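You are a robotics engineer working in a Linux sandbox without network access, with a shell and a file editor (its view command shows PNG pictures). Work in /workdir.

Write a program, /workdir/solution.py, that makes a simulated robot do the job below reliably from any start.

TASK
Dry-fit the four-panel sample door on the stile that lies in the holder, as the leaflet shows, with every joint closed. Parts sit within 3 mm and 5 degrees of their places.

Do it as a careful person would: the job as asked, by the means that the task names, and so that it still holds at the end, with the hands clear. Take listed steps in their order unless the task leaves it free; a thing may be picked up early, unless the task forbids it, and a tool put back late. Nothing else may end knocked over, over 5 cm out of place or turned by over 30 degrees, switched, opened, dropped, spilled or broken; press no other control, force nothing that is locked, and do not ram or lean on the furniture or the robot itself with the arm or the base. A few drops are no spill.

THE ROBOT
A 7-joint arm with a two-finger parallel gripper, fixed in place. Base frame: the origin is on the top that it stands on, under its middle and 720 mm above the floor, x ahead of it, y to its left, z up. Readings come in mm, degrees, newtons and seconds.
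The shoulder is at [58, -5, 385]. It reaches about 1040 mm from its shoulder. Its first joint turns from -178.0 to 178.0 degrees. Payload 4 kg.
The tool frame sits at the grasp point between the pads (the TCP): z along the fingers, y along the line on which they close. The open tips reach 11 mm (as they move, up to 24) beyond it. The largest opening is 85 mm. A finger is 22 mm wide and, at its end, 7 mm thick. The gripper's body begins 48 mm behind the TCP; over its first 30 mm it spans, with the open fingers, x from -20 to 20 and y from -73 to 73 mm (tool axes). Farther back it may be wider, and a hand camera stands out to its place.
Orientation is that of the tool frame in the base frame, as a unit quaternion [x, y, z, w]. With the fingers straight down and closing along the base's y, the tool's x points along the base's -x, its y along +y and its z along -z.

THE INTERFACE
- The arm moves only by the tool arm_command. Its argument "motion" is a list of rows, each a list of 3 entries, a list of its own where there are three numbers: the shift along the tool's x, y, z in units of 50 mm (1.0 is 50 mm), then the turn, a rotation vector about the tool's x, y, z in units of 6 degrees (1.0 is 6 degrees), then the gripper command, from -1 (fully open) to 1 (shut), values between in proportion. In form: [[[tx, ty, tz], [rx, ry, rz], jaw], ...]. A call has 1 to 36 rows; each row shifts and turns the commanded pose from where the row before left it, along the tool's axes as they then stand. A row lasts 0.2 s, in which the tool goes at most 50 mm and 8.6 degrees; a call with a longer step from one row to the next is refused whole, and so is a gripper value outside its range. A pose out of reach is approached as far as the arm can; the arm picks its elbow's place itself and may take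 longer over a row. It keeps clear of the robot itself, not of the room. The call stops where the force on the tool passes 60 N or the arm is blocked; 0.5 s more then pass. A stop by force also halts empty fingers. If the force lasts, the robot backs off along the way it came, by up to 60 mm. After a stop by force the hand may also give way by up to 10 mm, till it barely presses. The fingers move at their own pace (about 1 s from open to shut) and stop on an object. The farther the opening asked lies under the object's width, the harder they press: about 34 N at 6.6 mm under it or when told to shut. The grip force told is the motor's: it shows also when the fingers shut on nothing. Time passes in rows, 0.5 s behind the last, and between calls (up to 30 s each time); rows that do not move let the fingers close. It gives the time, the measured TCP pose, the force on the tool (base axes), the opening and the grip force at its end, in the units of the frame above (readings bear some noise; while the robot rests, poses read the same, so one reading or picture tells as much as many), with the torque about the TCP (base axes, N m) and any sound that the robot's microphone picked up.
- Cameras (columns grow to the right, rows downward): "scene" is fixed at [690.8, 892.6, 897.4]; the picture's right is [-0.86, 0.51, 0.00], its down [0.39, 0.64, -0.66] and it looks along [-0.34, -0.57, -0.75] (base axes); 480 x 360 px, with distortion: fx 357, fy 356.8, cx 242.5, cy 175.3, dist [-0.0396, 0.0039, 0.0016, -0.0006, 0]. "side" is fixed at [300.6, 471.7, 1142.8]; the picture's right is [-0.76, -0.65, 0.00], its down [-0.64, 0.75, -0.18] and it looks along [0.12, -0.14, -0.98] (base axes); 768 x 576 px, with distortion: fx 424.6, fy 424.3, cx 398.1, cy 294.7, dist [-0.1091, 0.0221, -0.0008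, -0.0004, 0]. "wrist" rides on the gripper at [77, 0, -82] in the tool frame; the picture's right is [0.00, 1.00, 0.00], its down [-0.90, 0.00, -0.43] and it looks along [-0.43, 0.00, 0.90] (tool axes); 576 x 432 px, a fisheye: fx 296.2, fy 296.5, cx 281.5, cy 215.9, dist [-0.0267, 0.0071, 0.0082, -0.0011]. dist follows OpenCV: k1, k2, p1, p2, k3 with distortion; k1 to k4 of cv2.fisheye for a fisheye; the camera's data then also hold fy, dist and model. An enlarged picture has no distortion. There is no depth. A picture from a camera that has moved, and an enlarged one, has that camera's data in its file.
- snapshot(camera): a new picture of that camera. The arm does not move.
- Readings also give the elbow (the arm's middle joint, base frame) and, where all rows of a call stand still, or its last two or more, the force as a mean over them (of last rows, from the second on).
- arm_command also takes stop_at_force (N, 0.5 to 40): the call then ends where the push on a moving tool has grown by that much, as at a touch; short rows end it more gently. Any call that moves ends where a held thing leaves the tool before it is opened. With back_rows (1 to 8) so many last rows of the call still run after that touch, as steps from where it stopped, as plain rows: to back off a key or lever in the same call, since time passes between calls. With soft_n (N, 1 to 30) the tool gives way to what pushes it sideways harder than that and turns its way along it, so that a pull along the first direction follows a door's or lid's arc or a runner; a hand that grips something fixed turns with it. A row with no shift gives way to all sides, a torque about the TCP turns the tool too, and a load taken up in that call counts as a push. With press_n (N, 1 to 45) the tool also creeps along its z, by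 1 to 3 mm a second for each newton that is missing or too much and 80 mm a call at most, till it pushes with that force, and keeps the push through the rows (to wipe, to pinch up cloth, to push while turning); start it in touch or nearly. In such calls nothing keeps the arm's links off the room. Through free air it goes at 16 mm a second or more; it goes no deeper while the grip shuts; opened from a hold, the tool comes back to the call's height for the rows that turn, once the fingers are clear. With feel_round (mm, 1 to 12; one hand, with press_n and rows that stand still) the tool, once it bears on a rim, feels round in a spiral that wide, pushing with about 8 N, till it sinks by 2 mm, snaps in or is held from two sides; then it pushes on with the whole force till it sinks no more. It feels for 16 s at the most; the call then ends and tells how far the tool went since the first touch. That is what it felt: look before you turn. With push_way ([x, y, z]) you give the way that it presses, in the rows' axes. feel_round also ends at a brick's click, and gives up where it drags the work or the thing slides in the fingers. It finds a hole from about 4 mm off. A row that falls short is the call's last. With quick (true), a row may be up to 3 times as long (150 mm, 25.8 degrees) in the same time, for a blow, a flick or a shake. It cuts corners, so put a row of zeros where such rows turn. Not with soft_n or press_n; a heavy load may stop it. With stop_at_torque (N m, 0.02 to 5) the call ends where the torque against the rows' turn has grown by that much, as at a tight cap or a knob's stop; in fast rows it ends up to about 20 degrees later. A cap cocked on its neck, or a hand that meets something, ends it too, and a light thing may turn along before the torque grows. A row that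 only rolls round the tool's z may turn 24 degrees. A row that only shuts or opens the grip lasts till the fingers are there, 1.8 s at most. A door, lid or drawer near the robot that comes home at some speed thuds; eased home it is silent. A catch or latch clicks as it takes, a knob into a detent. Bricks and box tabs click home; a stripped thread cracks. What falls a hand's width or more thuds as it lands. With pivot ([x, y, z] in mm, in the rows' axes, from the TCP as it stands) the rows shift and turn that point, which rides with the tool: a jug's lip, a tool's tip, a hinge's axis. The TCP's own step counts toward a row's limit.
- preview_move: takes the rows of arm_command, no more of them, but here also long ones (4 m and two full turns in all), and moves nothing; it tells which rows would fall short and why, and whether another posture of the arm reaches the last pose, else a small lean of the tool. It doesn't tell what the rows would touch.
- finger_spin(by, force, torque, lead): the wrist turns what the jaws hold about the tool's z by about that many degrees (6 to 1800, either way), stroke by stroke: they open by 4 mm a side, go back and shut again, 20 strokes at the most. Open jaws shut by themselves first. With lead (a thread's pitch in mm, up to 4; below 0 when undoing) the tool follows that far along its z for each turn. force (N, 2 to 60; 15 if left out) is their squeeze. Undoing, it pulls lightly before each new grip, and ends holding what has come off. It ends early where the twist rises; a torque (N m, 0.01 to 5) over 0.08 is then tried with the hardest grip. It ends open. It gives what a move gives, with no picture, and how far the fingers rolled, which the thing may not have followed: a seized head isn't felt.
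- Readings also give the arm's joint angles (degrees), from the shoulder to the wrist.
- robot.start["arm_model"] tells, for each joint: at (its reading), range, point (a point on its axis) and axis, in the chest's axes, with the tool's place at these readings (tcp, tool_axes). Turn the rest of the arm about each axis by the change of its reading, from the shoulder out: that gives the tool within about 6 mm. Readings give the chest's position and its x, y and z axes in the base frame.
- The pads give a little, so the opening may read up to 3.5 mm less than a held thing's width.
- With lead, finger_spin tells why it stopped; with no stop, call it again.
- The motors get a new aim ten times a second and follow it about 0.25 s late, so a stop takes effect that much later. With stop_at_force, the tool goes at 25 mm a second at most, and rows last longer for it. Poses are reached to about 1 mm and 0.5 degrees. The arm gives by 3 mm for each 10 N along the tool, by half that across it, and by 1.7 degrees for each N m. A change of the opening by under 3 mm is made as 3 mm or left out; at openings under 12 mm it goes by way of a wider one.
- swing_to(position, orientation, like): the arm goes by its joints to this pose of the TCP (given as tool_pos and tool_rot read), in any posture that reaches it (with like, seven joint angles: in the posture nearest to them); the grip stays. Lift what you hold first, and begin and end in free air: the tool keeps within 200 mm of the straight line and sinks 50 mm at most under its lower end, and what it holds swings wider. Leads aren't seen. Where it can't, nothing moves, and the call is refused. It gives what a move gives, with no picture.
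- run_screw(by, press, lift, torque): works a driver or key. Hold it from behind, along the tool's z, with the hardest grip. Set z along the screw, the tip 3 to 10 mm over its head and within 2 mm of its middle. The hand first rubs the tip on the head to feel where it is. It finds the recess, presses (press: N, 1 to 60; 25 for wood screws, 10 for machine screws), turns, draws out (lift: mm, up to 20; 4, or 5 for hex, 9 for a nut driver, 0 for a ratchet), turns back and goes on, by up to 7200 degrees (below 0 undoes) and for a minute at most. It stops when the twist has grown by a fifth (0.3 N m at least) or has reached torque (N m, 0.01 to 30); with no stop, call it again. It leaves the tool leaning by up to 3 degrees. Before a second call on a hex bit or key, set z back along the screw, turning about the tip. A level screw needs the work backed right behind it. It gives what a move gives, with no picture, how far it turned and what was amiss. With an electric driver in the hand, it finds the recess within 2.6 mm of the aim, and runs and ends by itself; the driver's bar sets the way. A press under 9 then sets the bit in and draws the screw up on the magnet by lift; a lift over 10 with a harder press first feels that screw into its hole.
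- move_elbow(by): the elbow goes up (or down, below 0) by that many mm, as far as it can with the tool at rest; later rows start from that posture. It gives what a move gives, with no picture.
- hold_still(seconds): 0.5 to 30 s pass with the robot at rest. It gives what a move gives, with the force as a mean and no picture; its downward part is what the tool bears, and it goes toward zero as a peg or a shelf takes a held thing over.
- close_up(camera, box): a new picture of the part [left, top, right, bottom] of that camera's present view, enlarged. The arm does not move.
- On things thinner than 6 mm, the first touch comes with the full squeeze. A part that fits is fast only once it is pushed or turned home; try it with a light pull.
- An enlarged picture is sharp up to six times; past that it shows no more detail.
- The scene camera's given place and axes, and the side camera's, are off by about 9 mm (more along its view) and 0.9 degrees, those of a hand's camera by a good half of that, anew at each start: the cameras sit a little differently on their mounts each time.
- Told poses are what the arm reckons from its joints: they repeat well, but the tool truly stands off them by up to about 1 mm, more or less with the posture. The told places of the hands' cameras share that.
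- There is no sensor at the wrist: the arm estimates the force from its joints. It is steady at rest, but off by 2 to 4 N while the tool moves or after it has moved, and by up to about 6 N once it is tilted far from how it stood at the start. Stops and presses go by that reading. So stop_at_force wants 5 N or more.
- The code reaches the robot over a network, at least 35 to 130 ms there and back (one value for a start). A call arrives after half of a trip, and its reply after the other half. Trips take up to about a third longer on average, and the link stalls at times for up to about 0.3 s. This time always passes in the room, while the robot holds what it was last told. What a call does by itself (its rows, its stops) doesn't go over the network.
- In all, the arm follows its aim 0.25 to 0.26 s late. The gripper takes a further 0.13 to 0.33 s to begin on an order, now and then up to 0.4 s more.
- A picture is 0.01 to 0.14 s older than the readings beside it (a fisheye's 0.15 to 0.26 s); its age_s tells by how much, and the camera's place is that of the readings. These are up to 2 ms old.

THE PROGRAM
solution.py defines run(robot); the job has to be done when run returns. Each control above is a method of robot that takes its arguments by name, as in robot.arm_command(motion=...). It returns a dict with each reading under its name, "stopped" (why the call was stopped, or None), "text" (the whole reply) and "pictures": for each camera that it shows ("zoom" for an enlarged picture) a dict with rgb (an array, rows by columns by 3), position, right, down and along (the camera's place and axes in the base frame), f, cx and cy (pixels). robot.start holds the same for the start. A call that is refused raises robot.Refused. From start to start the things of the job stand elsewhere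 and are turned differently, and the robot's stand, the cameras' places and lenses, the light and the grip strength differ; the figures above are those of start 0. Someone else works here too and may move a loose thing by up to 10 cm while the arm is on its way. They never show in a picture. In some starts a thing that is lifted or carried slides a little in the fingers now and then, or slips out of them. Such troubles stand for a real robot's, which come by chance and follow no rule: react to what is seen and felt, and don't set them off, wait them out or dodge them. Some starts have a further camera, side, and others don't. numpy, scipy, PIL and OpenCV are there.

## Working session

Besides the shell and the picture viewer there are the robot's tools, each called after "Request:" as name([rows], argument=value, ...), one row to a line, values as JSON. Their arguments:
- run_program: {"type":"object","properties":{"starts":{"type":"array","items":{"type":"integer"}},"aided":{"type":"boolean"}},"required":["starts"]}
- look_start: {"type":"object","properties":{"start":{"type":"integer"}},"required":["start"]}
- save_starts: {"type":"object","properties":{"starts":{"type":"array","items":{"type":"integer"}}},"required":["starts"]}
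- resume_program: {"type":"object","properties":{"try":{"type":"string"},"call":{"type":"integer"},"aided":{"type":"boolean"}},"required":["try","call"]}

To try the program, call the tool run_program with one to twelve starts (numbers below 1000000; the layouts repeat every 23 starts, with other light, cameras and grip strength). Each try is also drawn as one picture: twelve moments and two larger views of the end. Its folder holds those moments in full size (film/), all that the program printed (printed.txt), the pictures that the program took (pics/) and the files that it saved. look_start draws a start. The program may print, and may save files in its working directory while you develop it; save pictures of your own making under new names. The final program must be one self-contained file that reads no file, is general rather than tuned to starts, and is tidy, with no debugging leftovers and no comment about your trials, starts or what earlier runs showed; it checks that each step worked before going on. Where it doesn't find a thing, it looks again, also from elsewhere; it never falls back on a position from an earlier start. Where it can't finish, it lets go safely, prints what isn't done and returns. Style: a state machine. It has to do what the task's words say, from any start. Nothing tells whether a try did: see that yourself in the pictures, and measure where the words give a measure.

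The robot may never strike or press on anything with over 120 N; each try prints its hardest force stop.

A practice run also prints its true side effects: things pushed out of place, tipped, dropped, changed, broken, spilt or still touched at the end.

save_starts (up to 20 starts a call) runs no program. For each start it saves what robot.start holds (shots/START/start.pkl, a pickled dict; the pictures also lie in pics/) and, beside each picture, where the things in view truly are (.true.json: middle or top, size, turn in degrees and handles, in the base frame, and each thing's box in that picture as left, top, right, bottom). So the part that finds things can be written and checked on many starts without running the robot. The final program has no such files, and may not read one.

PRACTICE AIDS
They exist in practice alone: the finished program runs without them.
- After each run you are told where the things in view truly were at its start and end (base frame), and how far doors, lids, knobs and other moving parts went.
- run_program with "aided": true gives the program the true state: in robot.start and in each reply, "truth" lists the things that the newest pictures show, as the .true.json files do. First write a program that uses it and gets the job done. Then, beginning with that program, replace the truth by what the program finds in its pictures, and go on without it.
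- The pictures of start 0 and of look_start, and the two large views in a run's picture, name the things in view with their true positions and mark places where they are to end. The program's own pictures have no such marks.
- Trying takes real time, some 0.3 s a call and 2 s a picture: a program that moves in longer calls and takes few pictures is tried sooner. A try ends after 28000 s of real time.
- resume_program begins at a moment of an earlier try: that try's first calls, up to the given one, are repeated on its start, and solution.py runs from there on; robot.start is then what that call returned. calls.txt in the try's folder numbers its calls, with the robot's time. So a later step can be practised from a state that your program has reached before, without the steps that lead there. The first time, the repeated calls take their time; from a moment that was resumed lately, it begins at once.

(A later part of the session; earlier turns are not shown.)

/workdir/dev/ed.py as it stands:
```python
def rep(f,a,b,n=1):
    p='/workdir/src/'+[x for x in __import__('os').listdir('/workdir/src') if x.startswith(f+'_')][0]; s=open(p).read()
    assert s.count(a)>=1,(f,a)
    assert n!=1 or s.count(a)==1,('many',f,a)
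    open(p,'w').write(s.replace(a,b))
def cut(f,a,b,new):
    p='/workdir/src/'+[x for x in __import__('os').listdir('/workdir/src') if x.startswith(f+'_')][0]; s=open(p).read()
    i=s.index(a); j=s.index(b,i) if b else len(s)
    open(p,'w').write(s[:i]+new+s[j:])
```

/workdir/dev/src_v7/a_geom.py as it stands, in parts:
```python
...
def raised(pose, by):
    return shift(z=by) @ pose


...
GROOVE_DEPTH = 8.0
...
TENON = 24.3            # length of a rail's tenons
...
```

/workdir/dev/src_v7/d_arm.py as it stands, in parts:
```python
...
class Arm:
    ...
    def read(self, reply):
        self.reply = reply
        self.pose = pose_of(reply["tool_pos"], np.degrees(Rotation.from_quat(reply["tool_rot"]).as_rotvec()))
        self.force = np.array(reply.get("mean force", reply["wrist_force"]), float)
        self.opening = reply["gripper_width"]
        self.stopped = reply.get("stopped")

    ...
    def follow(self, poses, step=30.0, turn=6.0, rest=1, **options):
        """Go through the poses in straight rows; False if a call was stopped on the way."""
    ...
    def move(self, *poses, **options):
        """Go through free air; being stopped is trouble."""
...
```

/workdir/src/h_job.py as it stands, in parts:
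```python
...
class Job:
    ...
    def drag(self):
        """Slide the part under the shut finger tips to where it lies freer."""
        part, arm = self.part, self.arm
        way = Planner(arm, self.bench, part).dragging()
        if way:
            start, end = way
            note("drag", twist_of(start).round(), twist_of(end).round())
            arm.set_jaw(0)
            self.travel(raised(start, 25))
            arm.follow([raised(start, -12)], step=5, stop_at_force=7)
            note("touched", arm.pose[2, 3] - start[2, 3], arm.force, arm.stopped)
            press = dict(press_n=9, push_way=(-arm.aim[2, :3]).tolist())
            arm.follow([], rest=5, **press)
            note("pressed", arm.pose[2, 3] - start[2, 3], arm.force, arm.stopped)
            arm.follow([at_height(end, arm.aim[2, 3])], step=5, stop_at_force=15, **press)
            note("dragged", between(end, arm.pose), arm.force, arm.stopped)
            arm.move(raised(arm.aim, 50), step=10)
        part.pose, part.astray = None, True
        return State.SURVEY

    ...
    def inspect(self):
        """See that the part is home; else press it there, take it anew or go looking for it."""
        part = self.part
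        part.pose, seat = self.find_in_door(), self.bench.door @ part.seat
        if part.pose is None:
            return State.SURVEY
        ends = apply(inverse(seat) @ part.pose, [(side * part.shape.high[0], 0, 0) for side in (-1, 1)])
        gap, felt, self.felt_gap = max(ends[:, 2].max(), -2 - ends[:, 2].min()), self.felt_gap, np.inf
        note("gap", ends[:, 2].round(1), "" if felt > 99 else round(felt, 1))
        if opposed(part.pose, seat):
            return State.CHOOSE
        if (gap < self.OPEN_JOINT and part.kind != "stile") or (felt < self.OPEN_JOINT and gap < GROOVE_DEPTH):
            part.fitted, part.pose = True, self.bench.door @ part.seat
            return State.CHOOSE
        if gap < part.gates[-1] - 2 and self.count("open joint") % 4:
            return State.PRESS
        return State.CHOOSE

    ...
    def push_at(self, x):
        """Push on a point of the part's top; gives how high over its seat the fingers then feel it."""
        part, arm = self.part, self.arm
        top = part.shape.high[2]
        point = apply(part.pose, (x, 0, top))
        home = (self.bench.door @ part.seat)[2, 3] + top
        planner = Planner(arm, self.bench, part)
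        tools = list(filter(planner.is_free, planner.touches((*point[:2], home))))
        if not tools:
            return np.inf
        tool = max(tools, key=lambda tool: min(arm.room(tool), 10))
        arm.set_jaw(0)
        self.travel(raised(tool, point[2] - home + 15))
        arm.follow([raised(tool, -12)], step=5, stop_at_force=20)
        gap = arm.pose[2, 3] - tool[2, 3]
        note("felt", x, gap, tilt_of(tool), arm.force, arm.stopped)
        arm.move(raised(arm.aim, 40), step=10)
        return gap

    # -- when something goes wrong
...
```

```bash
cd /workdir; cat > /tmp/e1.py <<'E'
exec(open('/workdir/dev/ed.py').read())
rep('h','step=5, stop_at_force=15, **press)','step=5, stop_at_force=22, **press)')
rep('h','''            arm.move(raised(arm.aim, 50), step=10)
        part.pose''','''            arm.follow([raised(arm.aim, 60)], step=10, rest=2)
            arm.aim = arm.pose
        part.pose''')
E
python3 /tmp/e1.py; awk '/== RELEASE top/{p=1} p' runs/035_start52/log.txt | tr -s ' ' | cut -c1-170 | head -30
```

```text
== RELEASE top stile (step 6) 926.4 [60.9, 27.7, 1.2, 108.7, 8.5, 56.7, -155.4]
== INSPECT top stile (step 6) 931.1 [61.1, 22.0, 1.2, 104.1, 7.9, 66.9, -153.9]
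swing [ 37.4 19.57 0. 85.38 -12. 91.14 144.04] [34.9, 19.7, -3.1, 85.3, -11.2, 90.9, 143.3] None [-0.34 -0.08 -0.05 -0.13 0.04 0.07]
 fit [ 0. 0. 0. -0. -0. 0.] sup [0. 0. 0. 0. 0. 0.] seen [0. 0. 0. 0. 0. 0.] score 0.0 #186
 fit [ 1.03 -0.03 -0.18 0.03 -0.01 0.07] sup [0.98 0.88 0.67 0.87 0.94 0.93] seen [147. 222. 52. 85. 87. 147.] score 0.91 #187
 fit [-0.37 -0.1 -1.03 0.44 0.07 0.02] sup [0.96 0.94 0.94 0.96 0.97 0.98] seen [ 46. 357. 269. 136. 133. 145.] score 0.94 #188
swing [ 29.25 36.65 0. 68.67 -14.42 101.06 -28.72] [29.1, 36.6, 0.1, 68.8, -14.5, 101.0, -28.6] None [-0.3 0.1 0.33 0.13 -0.13 0.06]
 fit [ 0.88 -0.92 -2.76 -0.16 -0.01 -0.01] sup [0.79 0.75 0.67 0.64 0.76 0.78] seen [325. 375. 116. 117. 168. 212.] score 0.76 #189
 fit [ 0.96 0.05 -0.22 -0. -0.01 0.04] sup [0.99 0.95 0.9 0.99 0.99 0.98] seen [119. 135. 45. 52. 62. 87.] score 0.87 #190
 fit [ 2.96 -3.62 5.1 0.76 -0.18 -0.17] sup [0.89 0.9 0.9 0.94 0.88 0.88] seen [ 97. 707. 725. 258. 363. 314.] score 0.91 #191
gap [4.4 5.8] 
== PRESS top stile (step 6) 961.9 [29.1, 36.7, 0.0, 68.6, -14.5, 101.1, -28.6]
swing [ 39.67 -0.64 0. 119.47 9.86 69.18 -133.85] [38.8, -0.8, -0.4, 119.5, 9.7, 69.1, -133.4] None [ 0.25 0.39 -0.2 -0.08 -0.23 0.05]
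felt -170.0 -0.09854452271332548 12.000000000000018 [-0.3 -0.3 2.6] stopped in row 7: the force on the tool changed by as much as was asked; the commanded pose now lies o
swing [65.2 28.4 0. 79.39 0. 72.2 24.78] [63.2, 28.6, -2.9, 79.3, 1.3, 72.3, 23.9] None [-0.41 -0.33 0.49 0.16 -0. -0.02]
felt 180.0 -0.03597350610664307 0.0 [ 0.2 -2.9 3.1] stopped in row 8: the force on the tool changed by as much as was asked; the commanded pose now lies on the row's line
== INSPECT top stile (step 6) 992.2 [63.8, 31.2, -1.8, 85.2, 1.3, 63.2, 23.9]
swing [ 37.4 19.57 0. 85.38 -12. 91.14 144.04] [34.5, 19.9, -4.2, 85.1, -10.7, 91.1, 142.8] None [-0.22 0.52 0.21 0.23 0.04 0.02]
 fit [ 0. 0. 0. -0. -0. 0.] sup [0. 0. 0. 0. 0. 0.] seen [0. 0. 0. 0. 0. 0.] score 0.0 #192
 fit [ 1.04 -0.01 -0.09 0.01 -0.01 0.06] sup [0.98 0.92 0.78 0.98 0.98 0.96] seen [147. 206. 37. 89. 84. 139.] score 0.94 #193
 fit [-0.38 -0.09 -1.18 0.47 0.07 0.02] sup [0.96 0.96 0.96 0.98 0.98 0.99] seen [ 46. 357. 268. 136. 132. 145.] score 0.96 #194
swing [ 29.25 36.65 0. 68.67 -14.42 101.06 -28.72] [29.5, 36.6, 0.5, 68.7, -14.5, 101.1, -28.2] None [-0.19 -0.5 -0.08 -0.07 0.2 -0.24]
 fit [ 1.11 -0.59 -2.4 -0.14 -0.02 0. ] sup [0.8 0.74 0.65 0.68 0.77 0.77] seen [326. 377. 117. 118. 169. 212.] score 0.76 #195
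 fit [ 0.99 0.04 -0.23 0. -0.01 0.04] sup [0.98 0.94 0.87 0.99 0.99 0.98] seen [119. 135. 45. 52. 62. 87.] score 0.87 #196
 fit [ 2.85 -3.48 4.77 0.77 -0.18 -0.15] sup [0.91 0.91 0.91 0.95 0.88 0.88] seen [ 97. 708. 727. 258. 364. 314.] score 0.91 #197
gap [4.1 5.4] -0.0
== CHOOSE top stile (step 6) 1014.1 [29.4, 36.9, 0.6, 68.4, -14.6, 101.4, -28.6]
== CLEAR top stile (step 6) 1014.1 [29.4, 36.9, 0.6, 68.4, -14.6, 101.4, -28.6]
```

```bash
cd /workdir; python3 - <<'P'
import glob,re,os
F=[]
for d in sorted(glob.glob('runs/0[2-3]*')):
    f=d+'/log.txt'
    if not os.path.exists(f): continue
    L=[l.split() for l in open(f) if l.startswith('==')]
    txt=open(f).read()
    F+=[round(float(x),1) for x in re.findall(r'^felt \S+ (\S+)',txt,re.M)]
    R=[' '.join(L[i-1][1:4]) for i in range(1,len(L)) if L[i][1]=='SURVEY' and L[i-1][1] in('APPROACH','GRASP','INSPECT')]
    if R and 'INDUCE' not in txt or int(d[5:8])>=33 and R: print(d[5:],R)
print(sorted(F)[:12],sorted(F)[-14:],len(F))
P
```

```text
024_start10 ['APPROACH top stile', 'APPROACH top stile']
024_start3 ['APPROACH top stile', 'APPROACH top stile']
034_start25 ['APPROACH top stile']
034_start29 ['GRASP short muntin']
034_start31 ['INSPECT top stile']
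[-0.4, -0.4, -0.4, -0.4, -0.3, -0.3, -0.3, -0.3, -0.3, -0.3, -0.3, -0.3] [2.1, 2.1, 2.1, 2.2, 2.2, 2.2, 2.2, 2.2, 2.2, 2.2, 2.2, 2.2, 2.3, 2.3] 79
```

```bash
cd /workdir; cat > /tmp/e1.py <<'E'
exec(open('/workdir/dev/ed.py').read())
rep('h','(felt < self.OPEN_JOINT and gap < GROOVE_DEPTH)','(felt < self.OPEN_JOINT and gap < TENON / 2)')
rep('h','''        arm.move(raised(arm.aim, 40), step=10)
        return gap
''','''        arm.move(raised(arm.aim, 40), step=10)
        return abs(gap)
''')
E
python3 /tmp/e1.py; cat src/c_survey.py
```

```text
# ----------------------------------------------------------------------------
# Survey: finding things on the bench without a guess
# ----------------------------------------------------------------------------

class Survey:
    """Pictures laid flat onto level planes, in which the top outlines of things are sought."""

    CELL = 3.0
    BINS = 12

    def __init__(self, views, middle=(250, 0), half=900):
        self.views = views
        self.origin = np.asarray(middle[:2], float) - half
        steps = np.arange(0, 2 * half, self.CELL)
        self.grid = np.stack(np.meshgrid(steps, steps), -1) + self.origin
        self.planes = {}
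        self.bench, self.bare = self.find_bench()
        self.open = self.bench & ~self.bare

    def flatten(self, view, z):
        """The picture as it falls on the plane at height z, and where that is valid."""
        points = np.dstack([self.grid, np.full(self.grid.shape[:2], z)])
        pixels = view.project(points)
        cells = np.clip(pixels, 0, view.size - 1).astype(int)
        valid = view.shows(pixels) & view.clear()[cells[..., 1], cells[..., 0]]
        return view.sample(pixels, 0.7), valid

    def find_bench(self):
        """The cells within the bench top, and those where its green shows."""
        bare = np.zeros(self.grid.shape[:2], bool)
        for view in self.views:
            flat, valid = self.flatten(view, 0.0)
            bare |= valid & is_green(flat)
        bare = cv2.morphologyEx(bare.astype(np.uint8), cv2.MORPH_OPEN, np.ones((3, 3)))
        _, labels, stats, _ = cv2.connectedComponentsWithStats(bare)
        large = np.isin(labels, 1 + np.flatnonzero(stats[1:, cv2.CC_STAT_AREA] > 400))
        bench = np.zeros_like(bare)
        if large.any():
            cv2.fillConvexPoly(bench, cv2.convexHull(cv2.findNonZero(large.astype(np.uint8))), 1)
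        return cv2.dilate(bench, np.ones((21, 21))) > 0, bare > 0

    def edges(self, z):
        """For each direction of a normal, how plainly the pictures show an edge at this height."""
        if z not in self.planes:
            angles = np.pi * np.arange(self.BINS) / self.BINS
            total = np.zeros((self.BINS, *self.grid.shape[:2]), np.float32)
            count = np.zeros(self.grid.shape[:2], np.float32)
            for view in self.views:
                flat, valid = self.flatten(view, z)
                gx, gy = (cv2.Sobel(flat, cv2.CV_32F, *axis) / 8 for axis in ((1, 0), (0, 1)))
                xx, xy, yy = (gx * gx).sum(2), (gx * gy).sum(2), (gy * gy).sum(2)
                strength = np.sqrt(xx + yy)
                strength = valid * strength / (strength + 12) / (xx + yy + 1e-3)
                for k, angle in enumerate(angles):
                    agree = (xx - yy) * float(np.cos(2 * angle)) + 2 * xy * float(np.sin(2 * angle))
                    total[k] += np.maximum(agree * strength, 0)
                count += valid
            total /= np.maximum(count, 1)
            self.planes[z] = np.stack([cv2.GaussianBlur(t, (0, 0), 0.8) for t in total])
        return self.planes[z]

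    def cells(self, points):
        return np.rint((np.asarray(points)[..., :2] - self.origin) / self.CELL).astype(np.int32)

    def cover(self, things, view=None, margin=0):
        """The cells that lie under things, or behind them as a picture has it."""
        covered = np.zeros(self.bare.shape, np.uint8)
        for corners in (apply(pose, solid) for shape, pose in things for solid in shape.solids):
            if view is not None:
                eye = view.pose[:3, 3]
                corners = eye + (corners - eye) * eye[2] / np.maximum(eye[2] - corners[:, 2:], 20)
            cv2.fillConvexPoly(covered, cv2.convexHull(self.cells(corners)), 1)
        return cv2.dilate(covered, np.ones((2 * margin + 1,) * 2)) > 0

    def claim(self, shape, pose):
        """Leave the room that a known thing takes out of further searches."""
        self.open &= ~self.cover([(shape, pose)])

    def stands_free(self, shape, pose):
        """Whether the bench shows round most of a place, and not within it."""
        rim = np.array([(x, y, 0) for x in np.linspace(-1, 1, 9) for y in (-1, 1)] + [(-1, 0, 0), (1, 0, 0)])
        shares = []
        for points in (rim * (shape.high + 9), rim * (shape.high - 7)):
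            columns, rows = np.clip(self.cells(apply(pose, points)), 0, len(self.bare) - 1).T
            shares.append(self.bare[rows, columns].mean())
        return shares[0] > 0.4 and shares[1] < 0.3

    def candidates(self, outline, count=4):
        """The likeliest places, as (score, pose on the bench), of an outline of (z, length, width, x, y)."""
        height, width = self.bare.shape
        spots = np.flatnonzero(self.open)
        if not len(spots):
            return []
        sides = []
        for z, length, across, x, y in outline:
            for axis, (run, gap) in enumerate(((length, across), (across, length))):
                marks = np.linspace(-0.45, 0.45, int(np.clip(run / 14, 3, 14))) * run
                points = np.array(list(itertools.product(marks, (-gap / 2, gap / 2))))
                sides.append((z, axis, (points[:, ::-1] if axis else points) + (x, y)))
        yaws = np.arange(0, 180, 1.5 if outline[0][1] > 300 else 3.0)
        best, best_yaw = np.zeros(len(spots)), np.zeros(len(spots))
        for yaw in yaws:
            sums, weights = np.zeros((2, len(spots)), np.float32), np.zeros(2)
            for z, axis, points in sides:
                normal = round((yaw + 90 * (1 - axis)) * self.BINS / 180) % self.BINS
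                plane = self.edges(z)[normal].ravel()
                steps = np.rint(points @ spin(z=yaw)[:2, :2].T / self.CELL).astype(int) @ (1, width)
                for step in steps:
                    sums[axis] += plane.take(spots + step, mode="clip")
                weights[axis] += len(steps)
            score = np.sqrt(sums[0] * sums[1] / weights.prod())
            best_yaw[score > best] = yaw
            best = np.maximum(best, score)
        places, found = self.grid.reshape(-1, 2)[spots], []
        for _ in range(count):
            k = best.argmax()
            found.append((float(best[k]), shift(*places[k]) @ spin(z=best_yaw[k])))
            best[norm(places - places[k]) < 15] = 0
        return found


class Contours:
    """The edges in a picture, as the distance from each pixel to the nearest one that runs in each direction."""

    BINS = 12

    def __init__(self, view):
        self.view = view
        smooth = cv2.GaussianBlur(view.rgb, (0, 0), 1.2)
        edges = cv2.Canny(smooth.astype(np.uint8), 14, 30, L2gradient=True) > 0
        gx, gy = (cv2.Sobel(smooth, cv2.CV_32F, *axis) for axis in ((1, 0), (0, 1)))
        doubled = np.degrees(np.arctan2(-2 * (gx * gy).sum(2), (gy * gy - gx * gx).sum(2)))
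        self.distances = np.stack([
            cv2.distanceTransform((~edges | (np.abs(wrap(doubled - angle)) > 32)).astype(np.uint8), cv2.DIST_L2, 3)
            for angle in np.arange(self.BINS) * 360 / self.BINS])

    def agreement(self, shape, places, turns, slack):
        """For many poses of a shape, the share of its outline that has such an edge within about the slack."""
        view, some = self.view, slice(None, None, len(shape.points) // 90)
        local, axes = shape.points[some], turns.as_matrix().transpose(0, 2, 1)
        eyes = turns.inv().apply(view.pose[:3, 3] - places)
        fronts = (np.einsum("pfj,npj->npf", shape.faces[some], eyes[:, None] - local, optimize=True) > 0).sum(2)
        pixels = view.project(local @ axes + places[:, None])
        along = view.project((local + shape.tangents[some]) @ axes + places[:, None]) - pixels
        bins = np.rint(np.arctan2(along[..., 1], along[..., 0]) * self.BINS / np.pi).astype(int) % self.BINS
        columns, rows = np.moveaxis(np.clip(pixels, 0, view.size - 1).astype(int), -1, 0)
        misses = self.distances[bins, rows, columns] * norm(eyes)[:, None] / view.focal[0]
        found = np.where(view.shows(pixels), np.exp(-misses / slack), 0.3)
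        weights = np.choose(fronts, (0, 1, 0.3))
        return (found * weights).sum(1) / weights.sum(1)


class Hull:
    """The room over the bench, with the votes of the pictures on where a thing is.

    Each picture votes along its lines of sight: for, where it shows the colour of
    the thing, and against, where it shows the bench.
    """

    LAYER = 4.0
    LAYERS = 68

    def __init__(self, survey, maps, things=()):
        self.survey = survey
        self.size = np.array([survey.CELL, survey.CELL, self.LAYER])
        self.origin = np.r_[survey.origin, -self.LAYER / 2]
        self.votes = np.zeros((self.LAYERS, *survey.bare.shape), np.float32)
        for view, votes in zip(survey.views, maps):
            x, y, z = (view.pose[:3, 3] - self.origin) / self.size
            for k, layer in enumerate(self.votes):
                scale = z / max(z - k, 5)
                warp = np.array([[scale, 0, x * (1 - scale)], [0, scale, y * (1 - scale)]])
                layer += cv2.warpAffine(votes, warp, layer.shape, flags=cv2.INTER_LINEAR | cv2.WARP_INVERSE_MAP)
        self.votes[0] = -len(maps)
        for shape, pose in things:
            corners = self.cells(apply(pose, shape.corners()))
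            cells = np.mgrid[tuple(map(slice, corners.min(0), corners.max(0) + 1))].reshape(3, -1).T
            inside = shape.distance(apply(inverse(pose), cells * self.size + self.origin)) < -1
            self.votes[tuple(cells[inside].T[::-1])] = -len(maps)

    def cells(self, points):
        cells = np.rint((points - self.origin) / self.size).astype(int)
        return np.clip(cells, 0, np.array(self.votes.shape[::-1]) - 1)

    def likely_places(self, count, random):
        """Points over the bench, drawn where the votes are high."""
        votes = (self.votes * self.survey.bench).ravel()
        cells = np.flatnonzero(votes > 0.3 * max(votes.max(), 1))
        if not len(cells):
            return np.zeros((0, 3))
        drawn = random.choice(cells, count, p=votes[cells] ** 3 / (votes[cells] ** 3).sum())
        return np.column_stack(np.unravel_index(drawn, self.votes.shape)[::-1]) * self.size + self.origin

    def search(self, shape, count, contours=()):
        """The poses of a shape that gather the most votes, and whose outlines lie on the contours."""
        random, body, turns = np.random.default_rng(0), shape.body(100), Rotation.random(20000, 0)
        places = self.likely_places(len(turns), random)
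        if not len(places):
            return []
        places -= turns.apply(random.choice(body, len(turns))) / 2
        swing = 1 / np.maximum(np.sqrt((shape.high ** 2).sum() - shape.high ** 2), 25)
        for size, keep in ((14, 400), (10, 200), (7, 100), (5, 60), (3.5, 40), (2.5, 30), (2, 20), (0, count)):
            points = np.einsum("nij,pj->npi", turns.as_matrix(), body) + places[:, None]
            scores = self.votes[tuple(self.cells(points).T[::-1])].mean(0) - places[:, 2] / 400
            for picture in contours:
                scores += len(self.survey.views) / len(contours) * picture.agreement(shape, places, turns, 2 + size / 2)
            best = self.distinct(np.argsort(-scores)[:2500], places, turns, shape.high, keep)
            if size:
                jumps = random.normal(size=(6000, 6)) * size * random.uniform(0.2, 1, (6000, 1))
                jumps[:len(best)] = 0
                best = np.resize(best, len(jumps))
                places = places[best] + jumps[:, :3]
                turns = turns[best] * Rotation.from_rotvec(jumps[:, 3:] * swing)
        note("hull", scores[best].round(2))
        return [pose_of(places[k], np.degrees(turns[k].as_rotvec())) for k in best]

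    @staticmethod
    def distinct(order, places, turns, half, count):
        """The first few in the order that differ in where they are or how they lie."""
        axes = turns[order].as_matrix()
        spread = np.einsum("nij,j,nkj->nik", axes, half, axes).reshape(-1, 9)
        marks, kept = np.hstack([places[order], spread]), []
        while len(order) and len(kept) < count:
            kept.append(order[0])
            far = norm(marks - marks[0]) > 9
            order, marks = order[far], marks[far]
        return np.array(kept)


def wood_maps(survey, parts, racks, others):
    """Votes for the pale wood of the door where none of the known parts accounts for it."""
    flats, zones = [], []
    for view in survey.views:
        flat, valid = survey.flatten(view, 0.0)
        red, green, blue = np.moveaxis(flat, -1, 0)
        bins = np.dstack([flat.mean(2) / 16, (red - green + 30) / 5, (red - blue + 30) / 8])
        zone = np.select([~valid, survey.cover(parts, view), survey.cover(parts, view, 2),
                          survey.cover(others, view, 3), survey.cover(racks, view, 2)], [0, 1, 0, 0, 2], 3)
        flats.append((np.clip(bins, 0, 19).astype(int) @ (400, 20, 1), valid & is_green(flat)))
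        zones.append(zone)
    colours, green = map(np.array, zip(*flats))
    zones = np.array(zones)
    shares = np.array([np.bincount(colours[(zones == zone) & ~green], minlength=8000) for zone in range(4)])
    shares = gaussian_filter((shares / (shares.sum(1, keepdims=True) + 1)).reshape(4, 20, 20, 20), (0, 1, 0.7, 0.7))
    shares = shares.reshape(4, -1)
    pale = np.clip(3 * shares[1] / (shares[1] + shares + 1e-4) - 1.2, 0, 1)
    return np.where(green, -2, pale[zones, colours] * (zones >= 2)).astype(np.float32)


def find_leaflet(survey):
    """The pose of the leaflet in which its face covers the most white, and the least else, in the pictures."""
    random, maps = np.random.default_rng(0), []
    for view in survey.views:
        white = (view.rgb.min(2) > 0.82 * np.percentile(view.rgb.min(2), 99.5)).astype(np.uint8)
        white = cv2.morphologyEx(white, cv2.MORPH_OPEN, np.ones((3, 3)))
        white = cv2.morphologyEx(white, cv2.MORPH_CLOSE, np.ones((13, 13))) & ~is_green(view.rgb)
        maps.append(np.pad(view.clear() * (2.0 * white - 1), 1))
    across, up = random.uniform(-1, 1, (2, 150))
    face = np.column_stack([across, up, (1 + up) / 2]) * LEAFLET.high
    cloud = np.column_stack([random.choice(survey.grid[survey.bench], 3000), random.uniform(0, 360, 3000)])
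    for size, keep in ((30, 60), (15, 20), (7, 5), (3, 1), (0, 1)):
        turns = Rotation.from_euler("z", cloud[:, 2:], degrees=True)
        points = np.einsum("nij,pj->npi", turns.as_matrix(), face) + (cloud * (1, 1, 0))[:, None]
        normals, scores = turns.apply((0, -LEAFLET.high[2], 2 * LEAFLET.high[1])), 0
        for view, votes in zip(survey.views, maps):
            rays = view.pose[:3, 3] - points
            area = np.maximum((rays * normals[:, None]).sum(2), 0) / norm(rays) ** 3
            pixels = np.clip(view.project(points) + 1, 0, view.size + 1).astype(int)
            scores = scores + (area * votes[pixels[..., 1], pixels[..., 0]]).sum(1)
        best = cloud[np.argsort(-scores)[:keep]]
        cloud = np.resize(best, (600, 3)) + size * random.normal(size=(600, 3)) * (1, 1, 0.3)
    return Fit(survey.views, LEAFLET, shift(*best[0, :2]) @ spin(z=best[0, 2]), (12, 12, 0.5, 0.1, 0.1, 4)).pose


def is_green(rgb):
    red, green, blue = np.moveaxis(rgb, -1, 0)
    return (green > 1.12 * red + 2) & (green > 0.98 * blue)


HOLDER_OUTLINE = ([(STILE_TOP, STILE_LENGTH, THICK, 0, 0), (12, 470, 100, 0, 0)]
                  + [(36, 22, 67, s * 224, 0) for s in (-1, 1)]
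                  + [(36, 89, 67, s * 145.5, 0) for s in (-1, 1)])
STILE_OUTLINE = [(STILE_HEIGHT, STILE_LENGTH, THICK, 0, 0)]
MUNTIN_OUTLINE = {bay: [(MUNTIN_HEIGHT, width - 2, THICK, 0, 0)] for bay, width in BAY_WIDTH.items()}
BLOCK_OUTLINE = [(34, 100, 270, 0, 0)]
STAND_OUTLINE = [(SLOT_FLOOR, 130, 220, 0, 0)] + [(SLOT_TOP, 130, 23, 0, y) for y in STAND_SLOTS]
```

```bash
cd /workdir; cat build.sh; wc -l src/*.py; cat dev/note.py; cat dev/ed.py; grep -n "note(" src/*.py | wc -l; awk 'length>120 {print FILENAME": "FNR": "length}' src/*.py
```

```text
cd /workdir; cat src/[a-z]_*.py dev/note.py "$@" > solution.py; python3 -m pyflakes solution.py 2>/dev/null; python3 -c "import solution"
   331 src/a_geom.py
   244 src/b_vision.py
   288 src/c_survey.py
   210 src/d_arm.py
   410 src/e_bench.py
   177 src/f_plan.py
    76 src/g_steer.py
   646 src/h_job.py
  2382 total


import pickle
_n=[0]
np.set_printoptions(precision=2,suppress=True,linewidth=200)
def _shape(s):
    for k,v in globals().items():
        if v is s: return k
        if isinstance(v,dict) and k.isupper():
            for kk,vv in v.items():
                if vv is s: return '%s[%r]'%(k,kk)
    return s.solids
def _view(v):
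    d={k:x for k,x in v.__dict__.items() if k not in('rgb','blurred','unblocked','blockers')}
    d['jpg']=cv2.imencode('.jpg',v.rgb.astype(np.uint8),[1,96])[1]
    d['blockers']=[(_shape(s),p,m) for s,p,m in v.blockers]
    return d
def note(*a,fit=None,job=None,views=None):
    if job is not None:
        _n[0]+=1; a=a+('#%d'%_n[0],); b=job.bench
        with open('job%03d.pkl'%_n[0],'wb') as f:
            pickle.dump(dict(views=[_view(v) for v in views],door=b.door,mount=job.arm.mounts,fixtures={_shape(k):v for k,v in b.fixtures.items()},
                parts=[(p.pose,p.astray,p.fitted) for p in b.parts],reply={k:v for k,v in job.arm.reply.items() if k!='pictures'}),f)
    if fit is not None:
        _n[0]+=1; a=a+('#%d'%_n[0],)
        with open('fit%03d.pkl'%_n[0],'wb') as f:
            pickle.dump(dict(views=[_view(v) for v in fit.views],shape=_shape(fit.shape),guess=fit.guess,pose=fit.pose,basis=fit.basis,
                         others=[(_shape(s),p) for s,p in fit.others]),f)
    with open('log.txt','a') as f: print(*a,file=f)
def rep(f,a,b,n=1):
    p='/workdir/src/'+[x for x in __import__('os').listdir('/workdir/src') if x.startswith(f+'_')][0]; s=open(p).read()
    assert s.count(a)>=1,(f,a)
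    assert n!=1 or s.count(a)==1,('many',f,a)
    open(p,'w').write(s.replace(a,b))
def cut(f,a,b,new):
    p='/workdir/src/'+[x for x in __import__('os').listdir('/workdir/src') if x.startswith(f+'_')][0]; s=open(p).read()
    i=s.index(a); j=s.index(b,i) if b else len(s)
    open(p,'w').write(s[:i]+new+s[j:])
34
src/e_bench.py: 407: 121
src/f_plan.py: 147: 122
src/h_job.py: 38: 124
src/h_job.py: 116: 123
src/h_job.py: 302: 172
src/h_job.py: 303: 157
src/h_job.py: 441: 121
src/h_job.py: 535: 124
src/h_job.py: 569: 121
```

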